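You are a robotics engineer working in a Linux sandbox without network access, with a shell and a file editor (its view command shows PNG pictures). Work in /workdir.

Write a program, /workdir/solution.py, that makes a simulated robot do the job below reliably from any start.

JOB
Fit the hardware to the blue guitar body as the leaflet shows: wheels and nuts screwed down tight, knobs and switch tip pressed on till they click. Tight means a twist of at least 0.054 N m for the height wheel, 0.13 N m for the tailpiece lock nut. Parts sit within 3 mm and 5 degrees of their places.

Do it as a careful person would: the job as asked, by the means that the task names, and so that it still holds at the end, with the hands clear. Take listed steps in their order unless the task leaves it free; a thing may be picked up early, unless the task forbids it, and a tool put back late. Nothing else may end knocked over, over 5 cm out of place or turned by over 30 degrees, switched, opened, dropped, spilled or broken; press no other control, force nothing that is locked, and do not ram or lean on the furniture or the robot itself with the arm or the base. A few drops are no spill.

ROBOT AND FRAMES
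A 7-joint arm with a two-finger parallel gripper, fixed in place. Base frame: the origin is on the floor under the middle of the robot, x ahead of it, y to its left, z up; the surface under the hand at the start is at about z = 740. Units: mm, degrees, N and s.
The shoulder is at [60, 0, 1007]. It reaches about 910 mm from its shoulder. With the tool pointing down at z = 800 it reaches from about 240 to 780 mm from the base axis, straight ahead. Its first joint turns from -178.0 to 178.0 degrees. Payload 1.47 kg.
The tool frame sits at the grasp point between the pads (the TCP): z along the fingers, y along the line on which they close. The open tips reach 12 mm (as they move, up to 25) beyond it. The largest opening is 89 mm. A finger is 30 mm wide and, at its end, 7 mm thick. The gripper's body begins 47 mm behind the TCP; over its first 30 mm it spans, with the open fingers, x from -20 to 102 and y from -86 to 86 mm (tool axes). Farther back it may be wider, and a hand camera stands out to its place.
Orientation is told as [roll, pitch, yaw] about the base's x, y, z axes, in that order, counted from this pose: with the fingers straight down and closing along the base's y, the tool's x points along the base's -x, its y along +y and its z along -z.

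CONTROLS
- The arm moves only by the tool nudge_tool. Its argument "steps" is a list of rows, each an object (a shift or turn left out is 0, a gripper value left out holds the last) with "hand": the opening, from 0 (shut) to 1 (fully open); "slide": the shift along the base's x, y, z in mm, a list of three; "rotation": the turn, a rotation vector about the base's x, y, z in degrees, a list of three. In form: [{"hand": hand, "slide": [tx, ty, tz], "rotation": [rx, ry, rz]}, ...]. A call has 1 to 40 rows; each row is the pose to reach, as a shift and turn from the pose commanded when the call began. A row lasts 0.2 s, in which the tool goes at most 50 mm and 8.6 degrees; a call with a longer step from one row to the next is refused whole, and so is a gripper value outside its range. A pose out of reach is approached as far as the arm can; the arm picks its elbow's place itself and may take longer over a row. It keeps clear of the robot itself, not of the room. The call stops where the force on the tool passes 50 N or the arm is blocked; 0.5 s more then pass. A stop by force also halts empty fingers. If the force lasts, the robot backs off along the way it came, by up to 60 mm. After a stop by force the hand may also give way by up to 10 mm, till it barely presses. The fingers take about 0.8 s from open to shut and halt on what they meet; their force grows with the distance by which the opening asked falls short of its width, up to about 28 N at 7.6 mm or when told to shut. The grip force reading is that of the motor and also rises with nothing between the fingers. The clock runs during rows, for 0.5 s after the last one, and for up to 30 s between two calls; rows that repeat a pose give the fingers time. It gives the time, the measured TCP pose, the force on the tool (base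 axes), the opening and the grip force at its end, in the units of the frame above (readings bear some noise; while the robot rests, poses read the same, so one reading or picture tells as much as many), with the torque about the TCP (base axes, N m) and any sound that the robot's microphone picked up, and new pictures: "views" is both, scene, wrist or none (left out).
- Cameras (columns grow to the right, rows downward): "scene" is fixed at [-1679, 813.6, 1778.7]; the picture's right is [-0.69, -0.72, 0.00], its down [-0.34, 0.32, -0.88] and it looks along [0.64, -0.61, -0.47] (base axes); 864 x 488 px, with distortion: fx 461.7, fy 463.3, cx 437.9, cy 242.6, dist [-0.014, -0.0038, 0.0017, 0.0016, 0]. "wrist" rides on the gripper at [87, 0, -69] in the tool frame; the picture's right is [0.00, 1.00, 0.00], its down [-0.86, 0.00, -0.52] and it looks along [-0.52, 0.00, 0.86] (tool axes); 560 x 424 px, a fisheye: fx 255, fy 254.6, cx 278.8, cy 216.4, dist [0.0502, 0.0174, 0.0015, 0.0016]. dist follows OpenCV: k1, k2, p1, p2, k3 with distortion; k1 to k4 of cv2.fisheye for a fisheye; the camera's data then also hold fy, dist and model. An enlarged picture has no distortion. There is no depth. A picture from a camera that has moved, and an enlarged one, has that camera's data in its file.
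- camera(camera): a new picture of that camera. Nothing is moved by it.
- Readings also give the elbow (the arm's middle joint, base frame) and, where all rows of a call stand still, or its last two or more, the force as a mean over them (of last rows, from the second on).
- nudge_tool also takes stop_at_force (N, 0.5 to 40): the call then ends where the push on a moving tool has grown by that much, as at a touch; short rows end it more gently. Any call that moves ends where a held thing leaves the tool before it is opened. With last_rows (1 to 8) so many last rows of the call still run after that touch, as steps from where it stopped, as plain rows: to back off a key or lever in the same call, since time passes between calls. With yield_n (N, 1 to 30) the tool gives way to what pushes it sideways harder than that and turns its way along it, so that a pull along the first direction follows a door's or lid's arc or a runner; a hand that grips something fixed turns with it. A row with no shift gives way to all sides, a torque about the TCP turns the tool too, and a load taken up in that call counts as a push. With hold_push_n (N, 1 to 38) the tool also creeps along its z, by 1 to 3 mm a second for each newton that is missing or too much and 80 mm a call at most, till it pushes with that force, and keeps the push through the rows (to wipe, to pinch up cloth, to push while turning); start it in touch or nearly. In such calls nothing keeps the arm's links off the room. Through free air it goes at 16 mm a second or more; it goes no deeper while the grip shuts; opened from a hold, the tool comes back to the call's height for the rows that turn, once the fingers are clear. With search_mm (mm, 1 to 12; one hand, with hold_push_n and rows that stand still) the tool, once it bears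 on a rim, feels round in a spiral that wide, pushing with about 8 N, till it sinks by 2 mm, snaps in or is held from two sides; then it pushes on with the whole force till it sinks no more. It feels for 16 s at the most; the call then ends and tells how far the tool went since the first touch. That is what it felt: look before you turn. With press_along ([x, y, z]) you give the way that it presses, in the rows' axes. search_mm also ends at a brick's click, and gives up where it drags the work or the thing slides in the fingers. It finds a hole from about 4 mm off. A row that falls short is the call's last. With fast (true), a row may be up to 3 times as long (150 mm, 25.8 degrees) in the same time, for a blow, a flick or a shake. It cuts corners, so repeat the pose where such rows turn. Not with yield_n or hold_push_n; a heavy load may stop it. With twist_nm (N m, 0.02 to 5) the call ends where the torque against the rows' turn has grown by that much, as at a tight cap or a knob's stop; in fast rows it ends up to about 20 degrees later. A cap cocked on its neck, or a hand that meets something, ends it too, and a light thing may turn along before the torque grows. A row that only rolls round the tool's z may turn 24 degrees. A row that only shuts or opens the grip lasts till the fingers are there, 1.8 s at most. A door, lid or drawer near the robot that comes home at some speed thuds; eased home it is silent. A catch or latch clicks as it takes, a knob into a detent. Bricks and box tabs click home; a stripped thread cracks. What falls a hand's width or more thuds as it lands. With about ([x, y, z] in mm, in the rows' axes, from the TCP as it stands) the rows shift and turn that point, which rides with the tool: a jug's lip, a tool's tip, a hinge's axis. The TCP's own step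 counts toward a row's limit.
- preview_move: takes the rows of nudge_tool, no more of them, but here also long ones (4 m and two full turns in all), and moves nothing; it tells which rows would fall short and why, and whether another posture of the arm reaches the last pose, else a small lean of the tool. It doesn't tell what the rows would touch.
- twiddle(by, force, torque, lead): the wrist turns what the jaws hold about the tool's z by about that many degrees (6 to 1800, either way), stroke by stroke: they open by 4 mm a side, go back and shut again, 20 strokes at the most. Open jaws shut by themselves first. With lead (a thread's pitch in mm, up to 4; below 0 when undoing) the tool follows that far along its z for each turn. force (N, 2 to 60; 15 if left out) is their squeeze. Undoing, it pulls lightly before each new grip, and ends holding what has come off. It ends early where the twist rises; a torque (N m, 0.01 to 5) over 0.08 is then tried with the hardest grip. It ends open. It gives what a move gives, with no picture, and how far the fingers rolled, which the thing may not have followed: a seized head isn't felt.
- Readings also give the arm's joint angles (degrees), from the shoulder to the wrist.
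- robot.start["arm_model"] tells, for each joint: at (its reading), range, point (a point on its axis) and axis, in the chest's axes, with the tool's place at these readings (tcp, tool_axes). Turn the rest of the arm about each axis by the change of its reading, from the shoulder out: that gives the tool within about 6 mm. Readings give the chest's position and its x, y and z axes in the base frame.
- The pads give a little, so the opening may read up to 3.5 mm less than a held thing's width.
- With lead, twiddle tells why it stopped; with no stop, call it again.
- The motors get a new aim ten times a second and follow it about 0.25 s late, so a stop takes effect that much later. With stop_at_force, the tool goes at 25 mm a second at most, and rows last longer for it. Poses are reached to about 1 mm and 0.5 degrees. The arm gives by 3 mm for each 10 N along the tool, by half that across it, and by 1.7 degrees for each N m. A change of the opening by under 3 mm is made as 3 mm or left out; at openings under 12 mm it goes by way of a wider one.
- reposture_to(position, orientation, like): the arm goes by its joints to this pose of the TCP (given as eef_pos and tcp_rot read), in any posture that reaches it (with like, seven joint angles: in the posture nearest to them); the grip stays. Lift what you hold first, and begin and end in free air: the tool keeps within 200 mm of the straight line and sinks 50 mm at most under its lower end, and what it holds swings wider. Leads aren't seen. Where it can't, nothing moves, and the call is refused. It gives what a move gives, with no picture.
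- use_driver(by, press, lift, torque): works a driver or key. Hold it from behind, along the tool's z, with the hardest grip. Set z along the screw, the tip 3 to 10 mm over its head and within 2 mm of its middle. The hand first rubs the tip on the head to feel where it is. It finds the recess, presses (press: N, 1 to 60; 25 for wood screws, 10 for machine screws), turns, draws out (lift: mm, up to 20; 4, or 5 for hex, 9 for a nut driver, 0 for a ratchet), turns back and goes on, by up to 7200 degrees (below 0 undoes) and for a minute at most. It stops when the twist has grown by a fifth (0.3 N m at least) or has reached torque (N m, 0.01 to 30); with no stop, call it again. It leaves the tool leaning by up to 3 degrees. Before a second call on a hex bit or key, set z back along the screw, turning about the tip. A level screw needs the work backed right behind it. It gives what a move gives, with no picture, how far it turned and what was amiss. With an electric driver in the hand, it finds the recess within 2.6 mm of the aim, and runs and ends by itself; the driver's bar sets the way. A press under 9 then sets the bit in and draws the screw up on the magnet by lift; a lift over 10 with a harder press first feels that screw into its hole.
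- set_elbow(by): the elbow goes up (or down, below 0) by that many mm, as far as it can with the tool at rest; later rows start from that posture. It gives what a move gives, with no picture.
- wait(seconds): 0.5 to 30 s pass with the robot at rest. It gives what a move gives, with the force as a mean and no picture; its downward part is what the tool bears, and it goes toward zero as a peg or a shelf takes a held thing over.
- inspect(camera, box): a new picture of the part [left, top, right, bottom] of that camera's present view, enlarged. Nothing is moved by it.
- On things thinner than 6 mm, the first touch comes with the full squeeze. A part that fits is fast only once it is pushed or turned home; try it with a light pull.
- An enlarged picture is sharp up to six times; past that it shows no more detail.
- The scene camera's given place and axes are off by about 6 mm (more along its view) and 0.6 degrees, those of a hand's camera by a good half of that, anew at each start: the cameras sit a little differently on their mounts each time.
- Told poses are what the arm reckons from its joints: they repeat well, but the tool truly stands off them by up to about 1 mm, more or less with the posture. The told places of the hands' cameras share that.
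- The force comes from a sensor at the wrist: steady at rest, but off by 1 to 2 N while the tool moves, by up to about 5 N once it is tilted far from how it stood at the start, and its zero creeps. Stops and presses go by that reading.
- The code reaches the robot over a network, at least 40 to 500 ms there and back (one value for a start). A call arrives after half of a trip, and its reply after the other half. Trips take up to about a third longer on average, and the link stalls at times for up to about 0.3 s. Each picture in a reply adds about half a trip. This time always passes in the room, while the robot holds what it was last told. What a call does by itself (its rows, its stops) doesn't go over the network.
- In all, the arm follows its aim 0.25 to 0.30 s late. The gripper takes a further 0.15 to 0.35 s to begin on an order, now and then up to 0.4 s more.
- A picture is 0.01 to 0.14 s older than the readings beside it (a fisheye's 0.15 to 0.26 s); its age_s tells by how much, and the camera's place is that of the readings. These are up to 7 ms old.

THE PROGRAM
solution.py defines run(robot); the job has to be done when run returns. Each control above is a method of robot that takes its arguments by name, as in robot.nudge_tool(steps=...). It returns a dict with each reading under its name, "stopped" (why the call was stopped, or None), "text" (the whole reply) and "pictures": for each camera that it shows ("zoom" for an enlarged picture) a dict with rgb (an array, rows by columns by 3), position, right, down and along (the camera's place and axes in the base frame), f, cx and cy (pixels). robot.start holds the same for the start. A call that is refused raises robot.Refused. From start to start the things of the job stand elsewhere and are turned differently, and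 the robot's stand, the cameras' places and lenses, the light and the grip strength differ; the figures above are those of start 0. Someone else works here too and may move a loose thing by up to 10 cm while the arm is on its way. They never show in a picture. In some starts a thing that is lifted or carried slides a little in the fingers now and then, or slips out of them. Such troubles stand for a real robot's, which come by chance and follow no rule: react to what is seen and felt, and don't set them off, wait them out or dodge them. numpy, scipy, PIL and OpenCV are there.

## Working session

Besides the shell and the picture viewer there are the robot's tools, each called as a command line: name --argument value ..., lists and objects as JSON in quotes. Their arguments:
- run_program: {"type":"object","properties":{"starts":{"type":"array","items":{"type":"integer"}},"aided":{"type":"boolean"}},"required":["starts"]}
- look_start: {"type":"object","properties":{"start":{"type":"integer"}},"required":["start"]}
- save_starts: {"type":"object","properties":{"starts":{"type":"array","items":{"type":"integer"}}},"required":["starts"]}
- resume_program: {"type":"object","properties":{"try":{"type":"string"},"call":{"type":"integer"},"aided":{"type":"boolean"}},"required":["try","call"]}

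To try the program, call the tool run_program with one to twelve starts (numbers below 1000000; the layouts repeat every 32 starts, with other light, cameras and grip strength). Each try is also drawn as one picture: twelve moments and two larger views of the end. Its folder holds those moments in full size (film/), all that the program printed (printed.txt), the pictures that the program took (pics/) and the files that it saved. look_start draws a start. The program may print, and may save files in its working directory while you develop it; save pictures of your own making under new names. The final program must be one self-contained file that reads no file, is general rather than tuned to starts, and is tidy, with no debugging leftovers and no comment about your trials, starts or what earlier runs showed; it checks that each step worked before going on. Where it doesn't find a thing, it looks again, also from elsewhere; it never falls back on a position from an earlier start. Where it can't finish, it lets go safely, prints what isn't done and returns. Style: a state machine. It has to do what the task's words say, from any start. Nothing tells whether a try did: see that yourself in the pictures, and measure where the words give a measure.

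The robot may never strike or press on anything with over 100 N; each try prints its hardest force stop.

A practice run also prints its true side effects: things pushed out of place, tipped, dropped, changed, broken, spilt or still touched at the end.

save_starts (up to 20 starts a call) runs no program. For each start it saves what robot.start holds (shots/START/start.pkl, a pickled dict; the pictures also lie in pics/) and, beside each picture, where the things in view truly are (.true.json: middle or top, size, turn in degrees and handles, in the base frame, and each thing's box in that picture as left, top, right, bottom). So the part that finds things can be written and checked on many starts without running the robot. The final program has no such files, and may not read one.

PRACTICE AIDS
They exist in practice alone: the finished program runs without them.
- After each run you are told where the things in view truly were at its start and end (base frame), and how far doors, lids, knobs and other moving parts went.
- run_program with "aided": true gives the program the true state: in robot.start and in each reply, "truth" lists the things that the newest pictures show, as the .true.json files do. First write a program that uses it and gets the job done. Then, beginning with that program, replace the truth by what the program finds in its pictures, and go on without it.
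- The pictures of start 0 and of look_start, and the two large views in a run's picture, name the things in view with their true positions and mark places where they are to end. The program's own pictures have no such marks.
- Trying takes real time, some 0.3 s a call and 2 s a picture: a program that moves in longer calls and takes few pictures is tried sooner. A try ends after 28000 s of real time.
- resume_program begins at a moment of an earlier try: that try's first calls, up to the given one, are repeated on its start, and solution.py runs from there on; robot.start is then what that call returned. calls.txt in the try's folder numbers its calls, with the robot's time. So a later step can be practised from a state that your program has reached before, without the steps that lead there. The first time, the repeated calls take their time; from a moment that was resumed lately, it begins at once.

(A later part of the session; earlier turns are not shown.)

```bash
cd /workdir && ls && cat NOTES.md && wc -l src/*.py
```

```text
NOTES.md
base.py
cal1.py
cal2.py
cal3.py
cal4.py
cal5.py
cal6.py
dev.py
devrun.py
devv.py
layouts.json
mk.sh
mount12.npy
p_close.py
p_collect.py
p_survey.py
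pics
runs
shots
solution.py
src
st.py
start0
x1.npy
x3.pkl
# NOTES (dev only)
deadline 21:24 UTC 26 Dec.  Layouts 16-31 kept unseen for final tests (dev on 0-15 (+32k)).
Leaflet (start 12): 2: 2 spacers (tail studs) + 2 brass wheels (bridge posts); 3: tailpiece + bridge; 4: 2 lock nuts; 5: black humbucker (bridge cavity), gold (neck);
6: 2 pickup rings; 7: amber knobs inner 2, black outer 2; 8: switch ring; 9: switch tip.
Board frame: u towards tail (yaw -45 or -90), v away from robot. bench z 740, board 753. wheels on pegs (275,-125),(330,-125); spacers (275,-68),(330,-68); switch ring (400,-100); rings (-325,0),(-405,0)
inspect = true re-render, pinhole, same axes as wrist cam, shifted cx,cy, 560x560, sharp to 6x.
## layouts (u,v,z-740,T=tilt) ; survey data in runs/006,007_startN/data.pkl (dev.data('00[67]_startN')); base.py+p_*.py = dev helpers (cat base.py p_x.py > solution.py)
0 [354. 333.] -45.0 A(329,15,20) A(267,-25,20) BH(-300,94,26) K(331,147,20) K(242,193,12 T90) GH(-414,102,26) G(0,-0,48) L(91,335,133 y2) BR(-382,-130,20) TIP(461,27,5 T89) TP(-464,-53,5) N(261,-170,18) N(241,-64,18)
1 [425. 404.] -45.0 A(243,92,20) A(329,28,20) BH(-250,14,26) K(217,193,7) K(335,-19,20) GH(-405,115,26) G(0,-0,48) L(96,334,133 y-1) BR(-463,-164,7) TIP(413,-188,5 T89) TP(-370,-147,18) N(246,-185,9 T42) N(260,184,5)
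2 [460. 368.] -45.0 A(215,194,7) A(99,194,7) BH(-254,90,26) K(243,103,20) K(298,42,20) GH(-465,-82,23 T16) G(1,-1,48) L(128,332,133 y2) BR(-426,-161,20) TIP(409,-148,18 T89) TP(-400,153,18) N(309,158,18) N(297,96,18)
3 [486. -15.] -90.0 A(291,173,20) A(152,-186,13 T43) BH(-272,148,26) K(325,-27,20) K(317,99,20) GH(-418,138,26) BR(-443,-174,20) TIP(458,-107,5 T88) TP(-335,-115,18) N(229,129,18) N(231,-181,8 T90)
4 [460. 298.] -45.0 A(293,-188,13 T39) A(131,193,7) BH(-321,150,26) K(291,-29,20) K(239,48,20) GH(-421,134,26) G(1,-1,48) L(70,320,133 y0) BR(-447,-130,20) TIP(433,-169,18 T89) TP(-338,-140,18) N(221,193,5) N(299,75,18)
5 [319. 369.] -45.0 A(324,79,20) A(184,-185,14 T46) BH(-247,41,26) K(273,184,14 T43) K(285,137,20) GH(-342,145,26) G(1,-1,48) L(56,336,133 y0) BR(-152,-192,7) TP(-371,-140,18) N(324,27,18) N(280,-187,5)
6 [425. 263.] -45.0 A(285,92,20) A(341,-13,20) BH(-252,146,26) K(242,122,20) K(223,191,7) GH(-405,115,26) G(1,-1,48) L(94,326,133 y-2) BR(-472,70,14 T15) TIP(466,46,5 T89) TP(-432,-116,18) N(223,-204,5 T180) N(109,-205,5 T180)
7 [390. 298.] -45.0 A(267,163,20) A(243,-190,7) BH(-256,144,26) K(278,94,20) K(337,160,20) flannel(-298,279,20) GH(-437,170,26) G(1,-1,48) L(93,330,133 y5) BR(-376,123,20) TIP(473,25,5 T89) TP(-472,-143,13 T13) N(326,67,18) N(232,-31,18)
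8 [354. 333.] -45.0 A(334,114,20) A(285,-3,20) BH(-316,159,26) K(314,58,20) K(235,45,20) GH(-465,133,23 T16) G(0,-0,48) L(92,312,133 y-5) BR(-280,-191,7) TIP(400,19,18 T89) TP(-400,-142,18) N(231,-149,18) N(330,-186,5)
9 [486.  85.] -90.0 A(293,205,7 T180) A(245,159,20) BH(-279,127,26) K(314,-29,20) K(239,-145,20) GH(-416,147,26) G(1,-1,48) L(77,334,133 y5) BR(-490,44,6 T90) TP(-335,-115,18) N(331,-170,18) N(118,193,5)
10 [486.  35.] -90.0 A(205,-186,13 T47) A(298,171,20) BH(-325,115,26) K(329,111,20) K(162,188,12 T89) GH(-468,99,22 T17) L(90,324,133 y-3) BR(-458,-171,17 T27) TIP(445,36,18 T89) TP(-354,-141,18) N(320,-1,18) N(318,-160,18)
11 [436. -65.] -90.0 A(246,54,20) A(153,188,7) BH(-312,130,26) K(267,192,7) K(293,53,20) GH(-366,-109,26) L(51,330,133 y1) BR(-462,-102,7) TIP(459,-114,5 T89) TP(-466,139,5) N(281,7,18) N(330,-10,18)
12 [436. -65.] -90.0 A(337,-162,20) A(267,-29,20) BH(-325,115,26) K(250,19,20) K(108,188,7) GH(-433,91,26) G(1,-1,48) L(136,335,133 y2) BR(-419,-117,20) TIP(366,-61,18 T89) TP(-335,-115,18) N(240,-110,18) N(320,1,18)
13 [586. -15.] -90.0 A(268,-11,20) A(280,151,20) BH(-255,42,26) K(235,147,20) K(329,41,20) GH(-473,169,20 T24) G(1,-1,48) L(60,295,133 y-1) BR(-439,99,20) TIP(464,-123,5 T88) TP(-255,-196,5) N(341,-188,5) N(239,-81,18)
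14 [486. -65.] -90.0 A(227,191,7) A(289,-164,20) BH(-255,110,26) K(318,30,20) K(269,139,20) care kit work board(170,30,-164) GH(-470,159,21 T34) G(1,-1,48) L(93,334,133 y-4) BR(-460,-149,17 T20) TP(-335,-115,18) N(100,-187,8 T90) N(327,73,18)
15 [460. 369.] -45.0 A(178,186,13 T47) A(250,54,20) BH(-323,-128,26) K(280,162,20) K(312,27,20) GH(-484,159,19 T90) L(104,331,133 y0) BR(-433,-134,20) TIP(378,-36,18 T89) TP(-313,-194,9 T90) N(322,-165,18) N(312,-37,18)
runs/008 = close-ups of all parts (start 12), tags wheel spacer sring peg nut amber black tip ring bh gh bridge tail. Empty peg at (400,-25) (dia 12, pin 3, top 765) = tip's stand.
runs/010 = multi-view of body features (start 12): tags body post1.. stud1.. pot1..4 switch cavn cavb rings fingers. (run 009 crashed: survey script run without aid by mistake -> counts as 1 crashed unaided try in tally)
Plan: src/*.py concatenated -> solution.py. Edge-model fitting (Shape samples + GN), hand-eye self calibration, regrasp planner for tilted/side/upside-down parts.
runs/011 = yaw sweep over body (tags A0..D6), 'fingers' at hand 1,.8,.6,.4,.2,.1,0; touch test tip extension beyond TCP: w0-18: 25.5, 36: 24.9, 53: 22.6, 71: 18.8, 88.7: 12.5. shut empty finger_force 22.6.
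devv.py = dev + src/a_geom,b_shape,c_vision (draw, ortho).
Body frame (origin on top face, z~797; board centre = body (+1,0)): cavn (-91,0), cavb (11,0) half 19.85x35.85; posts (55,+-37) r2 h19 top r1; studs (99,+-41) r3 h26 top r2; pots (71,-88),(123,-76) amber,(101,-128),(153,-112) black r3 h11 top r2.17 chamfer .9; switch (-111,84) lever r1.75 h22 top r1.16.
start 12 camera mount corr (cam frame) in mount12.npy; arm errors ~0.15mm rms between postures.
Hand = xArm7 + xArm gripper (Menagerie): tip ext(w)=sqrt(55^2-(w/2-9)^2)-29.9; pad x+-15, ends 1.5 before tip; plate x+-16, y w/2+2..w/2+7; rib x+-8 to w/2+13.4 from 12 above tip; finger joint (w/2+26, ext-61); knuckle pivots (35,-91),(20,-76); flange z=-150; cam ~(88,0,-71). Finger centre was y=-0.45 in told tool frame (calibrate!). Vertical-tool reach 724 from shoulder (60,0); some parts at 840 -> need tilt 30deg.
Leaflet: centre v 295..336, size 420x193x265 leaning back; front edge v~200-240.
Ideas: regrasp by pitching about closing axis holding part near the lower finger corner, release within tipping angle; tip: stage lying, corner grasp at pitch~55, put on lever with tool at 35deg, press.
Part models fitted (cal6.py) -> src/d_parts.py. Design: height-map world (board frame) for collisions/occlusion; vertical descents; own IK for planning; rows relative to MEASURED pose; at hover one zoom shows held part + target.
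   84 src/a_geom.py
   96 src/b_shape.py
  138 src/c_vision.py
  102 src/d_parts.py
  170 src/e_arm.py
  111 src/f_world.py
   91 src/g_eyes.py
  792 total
```

```bash
cd /workdir && cat src/a_geom.py src/b_shape.py src/c_vision.py
```

```text
import functools
import math

import cv2
import numpy as np
from scipy.spatial import ConvexHull
from scipy.spatial.transform import Rotation

# ---------------------------------------------------------------- geometry

X, Y, Z = np.eye(3)


def unit(v):
    v = np.asarray(v, float)
    return v / (np.linalg.norm(v, axis=-1, keepdims=True) + 1e-12)


def spin(vector):
    """Rotation matrix of a rotation vector in radians."""
    return cv2.Rodrigues(np.asarray(vector, float))[0]


def turn(axis, degrees):
    return spin(unit(axis) * math.radians(degrees))


def turn_vector(R):
    """Rotation vector of a matrix, in degrees."""
    return Rotation.from_matrix(R).as_rotvec(degrees=True)


def angle(a, b):
    return math.degrees(math.acos(np.clip(unit(a) @ unit(b), -1, 1)))


def swing(a, b):
    """The shortest rotation that takes direction a to direction b."""
    axis = np.cross(a, b)
    if np.linalg.norm(axis) < 1e-9:
        axis = np.cross(a, X if abs(unit(a)[0]) < 0.9 else Y)
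    return turn(axis, angle(a, b))


def bearing(v):
    return math.degrees(math.atan2(v[1], v[0]))


def heading(degrees):
    return np.array([math.cos(math.radians(degrees)), math.sin(math.radians(degrees)), 0.0])


def wrap(degrees):
    return (degrees + 180) % 360 - 180


class Pose:
    """A rigid placement: axes R and origin p."""

    def __init__(self, p=(0, 0, 0), R=np.eye(3)):
        self.p, self.R = np.array(p, float), np.array(R, float)

    def __matmul__(self, other):
        if isinstance(other, Pose):
            return Pose(self.R @ other.p + self.p, self.R @ other.R)
        return np.asarray(other, float) @ self.R.T + self.p

    def inverse(self):
        return Pose(-self.R.T @ self.p, self.R.T)

    def local(self, points):
        return (np.asarray(points, float) - self.p) @ self.R

    def shifted(self, by):
        return Pose(self.p + by, self.R)

    def turned(self, R, about):
        return Pose(about + R @ (self.p - about), R @ self.R)

    @property
    def axis(self):
        return self.R[:, 2]


# ---------------------------------------------------------------- shapes


class Edges:
    """Points on a shape's edges, with tangents and the normals of the two faces that meet there.

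    Each shows where it is part of the outline; one with a crease weight also shows on the inside.
    """

    def __init__(self, rows):
        self.rows = rows = np.asarray(rows, float).reshape(-1, 13)
        self.point, self.tangent = rows[:, 0:3], rows[:, 3:6]
        self.face1, self.face2, self.crease = rows[:, 6:9], rows[:, 9:12], rows[:, 12]

    def __add__(self, other):
        return Edges(np.vstack([self.rows, other.rows]))

    def placed(self, pose):
        turned = [v @ pose.R.T for v in (self.tangent, self.face1, self.face2)]
        return Edges(np.column_stack([pose @ self.point, *turned, self.crease]))


def rounded_path(half, sides):
    """Points round a rectangle (which may shrink to a line or a point), with outward normals."""
    angles = (np.arange(sides) * 360 / sides).reshape(4, -1)
    points, normals = [], []
    for quarter, sign in zip(angles, ((1, 1), (-1, 1), (-1, -1), (1, -1))):
        for a in [*quarter, quarter[0] + 90]:
            points.append([sign[0] * half[0], sign[1] * half[1], 0.0])
            normals.append(heading(a))
    return np.array(points), np.array(normals)


def swept_edges(path, normals, profile, pitch, upright=0.0):
    """Edges of a profile of (offset, height, crease) points swept round a closed path."""
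    rings = [path + r * normals + z * Z for r, z, _ in profile]
    along = np.roll(rings[int(np.argmax([r for r, _, _ in profile]))], -1, 0)
    along = along - rings[int(np.argmax([r for r, _, _ in profile]))]
    keep = np.linalg.norm(along, axis=1) > 1e-6
    outward = unit(np.cross(along[keep], Z))
    slopes = [(0.0, -1.0)] + [unit([b[1] - a[1], a[0] - b[0]]) for a, b in zip(profile, profile[1:])] + [(0.0, 1.0)]
    faces = [outward * nr + nz * Z for nr, nz in slopes]
    rows = []
    for k, ring in enumerate(rings):
        start, step = ring[keep], np.roll(ring, -1, 0)[keep] - ring[keep]
        ends = np.cumsum(np.linalg.norm(step, axis=1))
        count = max(12, int(ends[-1] / pitch))
        for s in (np.arange(count) + 0.5) * ends[-1] / count:
            i = int(np.searchsorted(ends, s))
            at = start[i] + step[i] - unit(step[i]) * (ends[i] - s)
            rows.append([*at, *unit(step[i]), *faces[k][i], *faces[k + 1][i], profile[k][2]])
        if k + 1 < len(rings) and profile[k + 1][1] != profile[k][1]:
            rise = rings[k + 1][keep] - start
            count = int(np.linalg.norm(rise[0]) / pitch + 0.3)
            for i in range(len(start)):
                for s in (np.arange(count) + 0.5) / max(count, 1):
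                    rows.append([*(start[i] + s * rise[i]), *unit(rise[i]), *faces[k + 1][i], *faces[k + 1][i - 1], upright])
    return Edges(rows)


def marking(at, radius, half=(0, 0), facing=1, pitch=1.2, weight=1.0):
    """A closed line drawn on a flat face that looks up (facing 1) or down (-1)."""
    edges = swept_edges(*rounded_path(half, 32), [(radius, 0, weight)], pitch).placed(Pose(at))
    edges.face1[:] = edges.face2[:] = facing * Z
    return edges


class Solid:
    """A profile of (radius, height, crease) points swept round a rectangle of the given half sizes."""

    def __init__(self, profile, half=(0, 0), at=(0, 0, 0), sides=32):
        self.profile, self.half, self.at, self.sides = profile, np.array(half, float), np.array(at, float), sides
        self.radii, self.heights = np.array(profile, float)[:, :2].T

    def edges(self, pitch):
        return swept_edges(*rounded_path(self.half, self.sides), self.profile, pitch).placed(Pose(self.at))

    def distance(self, points):
        """About how far points lie outside (below 0: inside)."""
        q = points - self.at
        over = np.abs(q[..., :2]) - self.half
        side = np.linalg.norm(np.maximum(over, 0), axis=-1) + np.minimum(over.max(-1), 0)
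        side = side - np.interp(q[..., 2], self.heights, self.radii)
        end = np.maximum(self.heights[0] - q[..., 2], q[..., 2] - self.heights[-1])
        return np.hypot(np.maximum(side, 0), np.maximum(end, 0)) + np.minimum(np.maximum(side, end), 0)

    def hull(self):
        path, normals = rounded_path(self.half, 24)
        return np.vstack([path + r * normals + z * Z for r, z, _ in self.profile]) + self.at


def block(low, high):
    low, high = np.array(low, float), np.array(high, float)
    return Solid([(0.01, low[2], 1), (0.01, high[2], 1)], (high - low)[:2] / 2, [*(low + high)[:2] / 2, 0])


# ---------------------------------------------------------------- pictures and edge fitting


def sample(image, uv):
    """Values of an image at an array of pixel positions."""
    flat = np.asarray(uv, np.float32).reshape(-1, 2)
    padded = np.vstack([flat, np.zeros((-len(flat) % 512 + 512, 2), np.float32)]).reshape(-1, 512, 2)
    values = cv2.remap(image, padded, None, cv2.INTER_LINEAR, borderMode=cv2.BORDER_CONSTANT)
    return values.reshape(-1, *image.shape[2:])[:len(flat)].reshape(*uv.shape[:-1], *image.shape[2:])


class View:
    """An enlarged picture (a pinhole one) with its camera, and where its edges are."""

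    def __init__(self, picture, mount):
        self.rgb = np.ascontiguousarray(picture["rgb"])
        self.f, self.centre = picture["f"], np.array([picture["cx"], picture["cy"]])
        axes = np.array([picture["right"], picture["down"], picture["along"]]).T
        self.told = Pose(picture["position"], Rotation.from_matrix(axes).as_matrix())
        self.camera = self.told @ mount
        self.free = np.ones(self.rgb.shape[:2], np.uint8)
        self.tensors = {}

    def project(self, points):
        q = self.camera.local(points)
        return self.centre + self.f * q[..., :2] / np.maximum(q[..., 2:], 1.0)

    def on_level(self, uv, z):
        """Where the rays through pixels meet the level z."""
        flat = (np.asarray(uv, float) - self.centre) / self.f
        rays = np.concatenate([flat, np.ones_like(flat[..., :1])], -1) @ self.camera.R.T
        return self.camera.p + rays * (z - self.camera.p[2]) / np.minimum(rays[..., 2:], -1e-3)

    def scale(self, point):
        """Pixels for each millimetre at a point."""
        return self.f / max(self.camera.local(point)[2], 1.0)

    def shows(self, uv):
        return sample(self.free, uv) > 0

    def tensor(self, blur):
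        """Colour gradients as (xx - yy, 2 xy), in units of the weakest edge that counts."""
        if blur not in self.tensors:
            image = cv2.GaussianBlur(np.sqrt(self.rgb.astype(np.float32) + 12), (0, 0), blur)
            gx, gy = (cv2.Sobel(image, cv2.CV_32F, *d) * blur / 8 for d in ((1, 0), (0, 1)))
            floor = 3.0 * math.sqrt(np.percentile((gx * gx + gy * gy).sum(2)[::3, ::3], 35)) + 0.1
            self.tensors[blur] = np.dstack([(gx * gx - gy * gy).sum(2), 2 * (gx * gy).sum(2)]) / floor ** 2
        return self.tensors[blur]

    def contrast(self, uv, normal, blur):
        """Strength of the edge across the given normals at pixels."""
        t = sample(self.tensor(blur), uv)
        nx, ny = normal[..., 0], normal[..., 1]
        along = t[..., 0] * (nx * nx - ny * ny) + t[..., 1] * 2 * nx * ny
        return np.sqrt(np.maximum(3 * along - 2 * np.hypot(t[..., 0], t[..., 1]), 0))


def facing_edges(edges, pose, view):
    """Which edge points would show from a view if nothing stood before them, with their weights."""
    sight = unit(pose.local(view.camera.p) - edges.point)
    a, b = (sight * edges.face1).sum(1), (sight * edges.face2).sum(1)
    weight = np.where(a * b < 0, 1.0, edges.crease * (np.minimum(a, b) > 0.12))
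    weight *= np.abs((sight * edges.tangent).sum(1)) < 0.96
    index = np.flatnonzero(weight)
    return index, weight[index]


def match_edges(edges, pose, view, reach, hidden=None):
    """For each edge point that shows: where it is, its normal in the picture, and the way to the best edge near it."""
    index, weight = facing_edges(edges, pose, view)
    points = pose @ edges.point[index]
    uv = view.project(points)
    along = view.project(points + 0.2 * edges.tangent[index] @ pose.R.T) - uv
    normal = unit(along[:, ::-1] * [1, -1])
    keep = view.shows(uv) & view.shows(uv + 3 * normal) & view.shows(uv - 3 * normal)
    if hidden is not None and keep.any():
        keep[keep] = ~hidden(points[keep], view.camera.p)
    points, uv, normal, weight = points[keep], uv[keep], normal[keep], weight[keep]
    scale = view.scale(points.mean(0)) if len(points) else 1.0
    span = max(reach * scale, 2.5)
    blur = 1.2 if span < 14 else 2.4
    steps = np.linspace(-span, span, 2 * int(span / blur * 1.3 + 1) + 1)
    strength = view.contrast(uv[:, None] + steps[:, None] * normal[:, None], normal[:, None], blur)
    left, mid, right = strength[:, :-2], strength[:, 1:-1], strength[:, 2:]
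    merit = (mid >= left) * (mid > right) * mid ** 2 / (mid ** 2 + 1.5) * (1 + 0.1 * np.log1p(mid))
    merit *= 1 - 0.6 * np.abs(steps[1:-1]) / span
    rows, best = np.arange(len(points)), merit.argmax(1)
    l, m, r = left[rows, best], mid[rows, best], right[rows, best]
    gap = steps[best + 1] + (steps[1] - steps[0]) * np.clip(0.5 * (l - r) / (l - 2 * m + r - 1e-9), -0.5, 0.5)
    found = (merit[rows, best] > 0) * m ** 2 / (m ** 2 + 1.5)
    return points, normal, gap, found, weight, scale


def edge_equations(points, normal, view, about):
    """How each gap closes as the shape moves (shift, turn about a point) and as the camera does."""
    q = view.camera.local(points)
    pull = np.column_stack([normal, -(normal * q[:, :2]).sum(1) / q[:, 2]]) * view.f / q[:, 2:]
    world = pull @ view.camera.R.T
    return np.hstack([world, np.cross(points - about, world)]), -np.hstack([pull, np.cross(q, pull)])


def trust(gap, found, weight, reach, scale):
    """Weights of matched edges, such that stray ones count for little."""
    spread = max(0.35 * reach * scale, 0.7)
    return weight * found / (1 + (gap / spread) ** 2) ** 2 / spread ** 2


def fit_pose(edges, pose, views, reaches, slack, hidden=None, prior=None):
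    """Moves a shape till its edges lie on those in the views.

    slack: how far (mm along, degrees about the base axes) the pose is thought to be from the prior.
    """
    prior = prior or pose
    stiffness = 8 / np.r_[slack[:3], np.radians(slack[3:])] ** 2
    for reach in reaches:
        off = np.r_[prior.p - pose.p, np.radians(turn_vector(prior.R @ pose.R.T))]
        H, g = np.diag(stiffness), stiffness * off
        for view in views:
            points, normal, gap, found, weight, scale = match_edges(edges, pose, view, reach, hidden)
            J = edge_equations(points, normal, view, pose.p)[0]
            w = trust(gap, found, weight, reach, scale)
            H += J.T @ (J * w[:, None])
            g += J.T @ (w * gap)
        step = np.linalg.solve(H, g)
        pose = Pose(pose.p + step[:3], spin(step[3:]) @ pose.R)
    return pose


def agreement(edges, pose, views, hidden=None, within=0.3):
    """The share of a shape's visible edges that the views show, and how many points that rests on."""
    good = total = 0.0
    for view in views:
        _, _, gap, found, weight, scale = match_edges(edges, pose, view, 3 * within, hidden)
        good += (weight * np.minimum(1.25 * found, 1) / (1 + (gap / max(within * scale, 1.0)) ** 4)).sum()
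        total += weight.sum()
    return good / (total + 5), total
```

```bash
cd /workdir && cat src/d_parts.py src/e_arm.py
```

```text
# ---------------------------------------------------------------- the things of the job (mm)

BODY_OUTLINE = [
    (210, -6), (208, 50), (202, 78), (192, 102), (177, 123), (158, 138), (138, 148), (117, 154), (90, 154), (66, 150),
    (49, 144), (28, 133), (-13, 112), (-30, 105), (-48, 103), (-61, 106), (-102, 122), (-124, 126), (-145, 127),
    (-165, 126), (-188, 118), (-196, 110), (-204, 98), (-206, 90), (-204, 78), (-192, 66), (-171, 56), (-162, 49),
    (-155, 40), (-150, 28), (-143, 27), (-143, -27), (-148, -28), (-145, -48), (-146, -56), (-150, -62), (-165, -76),
    (-170, -86), (-169, -96), (-164, -106), (-156, -114), (-146, -118), (-132, -120), (-112, -121), (-83, -117),
    (-37, -105), (-25, -104), (-17, -106), (0, -112), (26, -131), (44, -142), (70, -152), (96, -156), (119, -156),
    (144, -151), (162, -142), (177, -128), (192, -106), (202, -79), (208, -50)]
BODY_HEIGHT = 44.0
BOARD_HALF, BOARD_HEIGHT, BOARD_RIM = (450.0, 175.0), 13.0, 4.0
CAVITY_HALF = (19.85, 35.85)

# Places on the body: from the middle of its top, towards the tail and away from the knobs.
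NECK_CAVITY, BRIDGE_CAVITY, SWITCH = (-91, 0), (11, 0), (-111, 84)
POSTS, STUDS = [(55, 37), (55, -37)], [(99, 41), (99, -41)]
INNER_POTS, OUTER_POTS = [(71, -88), (123, -76)], [(101, -128), (153, -112)]

POST = [Solid([(2, 0, 0), (2, 18, 0.3), (1, 19, 1)])]
STUD = [Solid([(3, 0, 0), (3, 25, 0.3), (2, 26, 1)])]
POT = [Solid([(3, 2, 0), (3, 10.1, 1), (2.17, 11, 1)])]
LEVER = [Solid([(6, 0, 0), (6, 5, 0.5), (5, 6, 1)]), Solid([(3.6, 6, 0), (3.6, 11.5, 1)]),
         Solid([(1.75, 11.5, 0), (1.75, 21.4, 0.3), (1.16, 22, 1)])]
FITTINGS = ([(at, POST) for at in POSTS] + [(at, STUD) for at in STUDS]
            + [(at, POT) for at in INNER_POTS + OUTER_POTS] + [(SWITCH, LEVER)])


def joined(list_of_edges):
    return sum(list_of_edges[1:], list_of_edges[0])


class Kind:
    """A kind of part: its solids about its foot's middle, the lines drawn on it, and its colour."""

    def __init__(self, name, solids, marks, colour, pitch, grip_heights):
        self.name, self.solids, self.colour, self.grip_heights = name, solids, colour, grip_heights
        self.edges = joined([s.edges(pitch) for s in solids] + marks)
        self.hull = np.vstack([s.hull() for s in solids])
        self.half, self.height = self.hull[:, :2].max(0), self.hull[:, 2].max()
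        self.middle = Z * self.height / 2
        self.radius = np.linalg.norm(self.hull - self.middle, axis=1).max()
        self.round = not solids[0].half.any()

    def distance(self, points):
        return np.min([s.distance(points) for s in self.solids], 0)


def knob(name, colour):
    return Kind(name, [Solid([(12.5, 0, 1), (11.9, 12.5, 0.4), (10.6, 14, 0.4)])],
                [marking((0, 0, 14.2), 7), marking((0, 0, 0), 3.3, facing=-1, pitch=0.8)], colour, 1.3, (1, 12.5))


def humbucker(name, colour):
    poles = [marking((x, y, 26.5), 2.3, weight=0.5) for x in (-9, 9) for y in range(-25, 26, 10)]
    return Kind(name, [Solid([(2, 0, 1), (2, 25, 0.5), (1.2, 26, 0)], (17, 33))], poles, colour, 2.0, (0, 25))


def holes(spacing, radius, height):
    return [marking((0, y, z), radius, facing=1 if z else -1) for y in (-spacing, spacing) for z in (0, height)]


SPACER = Kind("spacer", [Solid([(6.5, 0, 1), (6.5, 7.6, 1)])],
              [marking((0, 0, 7.6), 3.3, pitch=0.8), marking((0, 0, 0), 3.3, facing=-1, pitch=0.8)], "black", 0.9, (0, 7.6))
WHEEL = Kind("height wheel", [Solid([(8.85, 2.5, 1), (8.85, 6.8, 1)]), Solid([(4.5, 0, 1), (4.5, 2.5, 0)])],
             [marking((0, 0, 6.8), 2.3, pitch=0.6)], "gold", 1.0, (2.5, 6.8))
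TAILPIECE = Kind("tailpiece", [Solid([(9, 0, 1), (9, 10, 0.6), (8.1, 11, 0.3)], (0, 41))], holes(41, 4.1, 11), "steel", 2.0, (0, 10))
BRIDGE = Kind("bridge", [Solid([(6.3, 0, 1), (6.3, 9.3, 0.6), (5.7, 9.9, 0.2)], (0, 37))]
              + [Solid([(0.1, 9.9, 0), (0.1, 13.3, 0.5)], (1.4, 3.9), (0, 10.4 * (i - 2.5), 0), 4) for i in range(6)],
              holes(37, 2.7, 9.9), "steel", 1.8, (0, 9.3))
NUT = Kind("lock nut", [Solid([(8.35, 0, 1), (8.35, 9, 0.5), (7.7, 9.1, 0), (7.6, 10.3, 0), (7, 11, 1)])],
           [marking((0, 0, 0), 3.2, facing=-1, pitch=0.8)], "steel", 1.0, (0, 9))
BLACK_HUMBUCKER, GOLD_HUMBUCKER = humbucker("black humbucker", "black"), humbucker("gold humbucker", "gold")
PICKUP_RING = Kind("pickup ring", [Solid([(2, 0, 1), (2, 6.7, 1)], (21, 43.5))],
                   [marking((0, 0, 6.7), 0.01, (19.5, 35.4), pitch=2.0)], "cream", 2.0, (0, 6.7))
AMBER_KNOB, BLACK_KNOB = knob("amber knob", "gold"), knob("black knob", "black")
SWITCH_RING = Kind("switch ring", [Solid([(17, 0, 0.3), (17, 1.6, 1)])], [marking((0, 0, 1.6), 6.5)], "cream", 1.5, (0, 1.6))
SWITCH_TIP = Kind("switch tip", [Solid([(3.85, 0, 1), (5, 11.2, 0), (4, 14.8, 0), (1.8, 16, 0)])],
                  [marking((0, 0, 0), 2.1, facing=-1, pitch=0.7)], "cream", 0.7, (2, 14))

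# The work board's stands: place, the parts that wait on them, and the stand itself.
STAND_HEIGHT = 8.0
PEG = [Solid([(5, 0, 0), (5, 8, 1)]), Solid([(2, 8, 0), (2, 12, 1)])]
RAILS = [block((-19, y - 3, 0), (19, y + 3, 8)) for y in (-41, 41)]
STANDS = [((275, -125), WHEEL, PEG), ((330, -125), WHEEL, PEG), ((275, -68), SPACER, PEG), ((330, -68), SPACER, PEG),
          ((400, -100), SWITCH_RING, [Solid([(11, 0, 0), (11, 8, 1)]), Solid([(5.5, 8, 0), (5.5, 12, 1)])]),
          ((400, -25), None, [Solid([(6, 0, 0), (6, 8, 1)]), Solid([(1.5, 8, 0), (1.5, 12, 1)])]),
          ((-325, 0), PICKUP_RING, RAILS), ((-405, 0), PICKUP_RING, RAILS)]


def body_edges():
    """Edges of the bare body: its outline, and its exact features."""
    path = np.column_stack([BODY_OUTLINE, np.zeros(len(BODY_OUTLINE))])
    outline = swept_edges(path, 0 * path, [(0, -BODY_HEIGHT, 0), (0, -1.5, 1)], 5.0)
    cavities = [marking((*at, -0.15), 0.5, np.subtract(CAVITY_HALF, 0.5), pitch=2.0) for at in (NECK_CAVITY, BRIDGE_CAVITY)]
    fittings = [s.edges(1.0).placed(Pose((*at, 0))) for at, solids in FITTINGS for s in solids]
    return outline, joined(cavities), joined(fittings)


OUTLINE_EDGES, CAVITY_EDGES, FITTING_EDGES = body_edges()


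# ---------------------------------------------------------------- the arm and its hand

FINGERS_DOWN = np.diag([-1.0, 1.0, -1.0])
FULL_OPENING = 88.9
PAD_SETBACK = 1.5


def tip_reach(opening):
    """How far the finger tips stand beyond the TCP; they swing on links."""
    return math.sqrt(55.0 ** 2 - (opening / 2 - 9) ** 2) - 29.9


def hand_axes(yaw, lean=(0, 0, 0)):
    """Tool axes with the camera's side towards a bearing, then leaned by a rotation vector in degrees."""
    return spin(np.radians(lean)) @ turn(Z, yaw + 180) @ FINGERS_DOWN


def yaw_and_lean(R):
    lean = swing(-Z, R[:, 2])
    return bearing(lean.T @ R[:, 0]), turn_vector(lean)


def hand_boxes(opening):
    """The hand as boxes (low corner, high corner) in tool axes: each finger from its tip up, then the rest."""
    tip, y = tip_reach(opening), opening / 2
    finger = [((-15, y, tip - 40), (15, y + 2, tip - PAD_SETBACK)), ((-16, y + 2, tip - 42), (16, y + 7, tip)),
              ((-9, y + 7, tip - 36), (9, y + 14, tip - 10)), ((-18, y + 1, tip - 54), (18, y + 24, tip - 36)),
              ((-18, min(y + 1, 12), -77), (18, y + 41, tip - 50))]
    mirrored = [((low[0], -high[1], low[2]), (high[0], -low[1], high[2])) for low, high in finger]
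    rest = [((-20, -48, -77), (102, 48, -47)), ((-40, -58, -150), (106, 58, -77)), ((-46, -46, -290), (46, 46, -150))]
    return np.array(finger + mirrored + rest, float)


def box_points(low, high, spacing):
    """Points on the faces of a box."""
    ticks = [np.linspace(a, b, int((b - a) / spacing) + 2) for a, b in zip(low, high)]
    grid = np.stack(np.meshgrid(*ticks), -1).reshape(-1, 3)
    return grid[(np.isclose(grid, low) | np.isclose(grid, high)).any(1)]


@functools.lru_cache(maxsize=None)
def hand_points(opening):
    """Points on the finger ends, and points on the rest of the hand."""
    boxes = hand_boxes(opening)
    ends = [0, 1, 2, 5, 6, 7]
    return (np.vstack([box_points(*boxes[i], 3.5) for i in ends]),
            np.vstack([box_points(*box, 14) for i, box in enumerate(boxes) if i not in ends]))


class Trouble(Exception):
    """A step did not work as planned."""


class Arm:
    """Moves the tool, and knows which poses the joints allow."""

    def __init__(self, robot):
        self.robot = robot
        model = robot.start["arm_model"]
        chest = Pose(robot.start["chest position"], np.array(robot.start["chest axes"]).T)
        self.zero, self.limits = np.array(model["at"]), np.array(model["range"])
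        self.points, self.axes = chest @ np.array(model["point"]), unit(np.array(model["axis"]) @ chest.R.T)
        self.shoulder = self.points[1]
        self.note(robot.start)
        self.home = self.tool

    def note(self, reply):
        self.tool = Pose(reply["eef_pos"], Rotation.from_euler("xyz", reply["tcp_rot"], degrees=True).as_matrix() @ FINGERS_DOWN)
        self.joints = np.array(reply["joint angles"])
        self.opening, self.squeeze = reply["gripper_width"], reply["finger_force"]
        self.force, self.torque = np.array(reply["contact_force"]), np.array(reply["wrist_torque"])
        self.stopped, self.text = reply["stopped"], reply["text"]
        return reply

    def chain(self, joints):
        """The tool's pose, and the joints' points and axes, at given readings."""
        link, points, axes = Pose(), [], []
        for point, axis, change in zip(self.points, self.axes, np.radians(joints - self.zero)):
            points.append(link @ point)
            axes.append(link.R @ axis)
            R = spin(axis * change)
            link = link @ Pose(point - R @ point, R)
        return link @ self.home, np.array(points), np.array(axes)

    def azimuth(self, point):
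        return bearing(point - self.shoulder)

    def roll_of(self, pose):
        """About the last joint's reading for a pose."""
        return wrap(self.azimuth(pose.p - 247 * pose.axis) - yaw_and_lean(pose.R)[0])

    def posture(self, pose, margin=6.0):
        """Joint readings for a pose with the elbow up and room to spare, or None."""
        if np.linalg.norm(pose.p - 247 * pose.axis - self.shoulder) > 725:
            return None
        q = np.array([self.azimuth(pose.p - 247 * pose.axis), 0, 0, 105, 0, 75, self.roll_of(pose)], float)
        freedom = np.array([1, 1, 0.02, 1, 1, 1, 1])
        for _ in range(25):
            tool, points, axes = self.chain(q)
            error = np.r_[pose.p - tool.p, 200 * cv2.Rodrigues(pose.R @ tool.R.T)[0].ravel()]
            if np.linalg.norm(error) < 1:
                spare = np.minimum(q - self.limits[:, 0], self.limits[:, 1] - q).min()
                bent = np.linalg.norm(points[5] - self.shoulder) < 641
                return q if spare > margin and bent else None
            J = np.vstack([np.cross(axes, tool.p - points).T, 200 * axes.T])
            step = np.degrees(freedom * (J.T @ np.linalg.solve(J * freedom @ J.T + 50 * np.eye(6), error)))
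            q += step * min(1, 25 / np.abs(step).max())
        return None

    def between(self, start, end, share):
        """A pose on the straight way between two, turning the way that the last joint allows."""
        (yaw0, lean0), (yaw1, lean1) = yaw_and_lean(start.R), yaw_and_lean(end.R)
        sweep = wrap(self.azimuth(end.p - 247 * end.axis) - self.azimuth(start.p - 247 * start.axis))
        twist = sweep - (self.roll_of(end) - self.roll_of(start))
        if abs(wrap(yaw1 - yaw0)) < 15:
            twist = wrap(yaw1 - yaw0)
        return Pose(start.p + share * (end.p - start.p), hand_axes(yaw0 + share * twist, lean0 + share * (lean1 - lean0)))

    def way(self, poses, stride=40.0):
        """Poses a row apart that lead from the tool through the given ones."""
        rows = [self.tool]
        for end in poses:
            start = rows[-1]
            fine = [self.between(start, end, share) for share in np.linspace(0, 1, 5)]
            turned = sum(np.linalg.norm(turn_vector(b.R @ a.R.T)) for a, b in zip(fine, fine[1:]))
            count = math.ceil(max(np.linalg.norm(end.p - start.p) / stride, turned / 7.5, 1))
            rows += [self.between(start, end, (i + 1) / count) for i in range(count)]
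        return rows[1:]

    def rows(self, poses, opening=None):
        rows = [{"slide": (pose.p - self.tool.p).tolist(), "rotation": turn_vector(pose.R @ self.tool.R.T).tolist()} for pose in poses]
        if opening is not None:
            rows[0]["hand"] = float(np.clip(opening / FULL_OPENING, 0, 1))
        return rows

    def send(self, rows, **options):
        return self.note(self.robot.nudge_tool(steps=rows, **options))

    def move(self, *poses, opening=None, stride=40.0):
        """Goes through poses in free air."""
        left = self.way(poses, stride)
        while left:
            count = 1
            while count < min(len(left), 39) and np.linalg.norm(turn_vector(left[count].R @ self.tool.R.T)) < 170:
                count += 1
            self.send(self.rows(left[:count] + [left[count - 1]], opening))
            if self.stopped or np.linalg.norm(self.tool.p - left[count - 1].p) > 12:
                raise Trouble(f"the arm did not get where it was sent ({self.stopped})")
            left, opening = left[count:], None

    def settle(self, pose, within=0.2):
        """Goes to a pose nearby and takes out what is left of the error."""
        self.move(pose)
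        for _ in range(3):
            end = Z * 25
            if np.linalg.norm(self.tool @ end - pose @ end) < within and np.linalg.norm(turn_vector(pose.R @ self.tool.R.T)) < 0.3:
                break
            self.move(pose)

    def grip(self, opening):
        row = {"hand": float(np.clip(opening / FULL_OPENING, 0, 1))}
        self.send([row, row, row])

    def feel(self, shift, force, stride=1.0):
        """Moves by a shift till something pushes back; tells whether it did."""
        count = min(40, math.ceil(np.linalg.norm(shift) / stride))
        self.send([{"slide": (np.asarray(shift) * (i + 1) / count).tolist()} for i in range(count)], stop_at_force=force)
        return bool(self.stopped)
```

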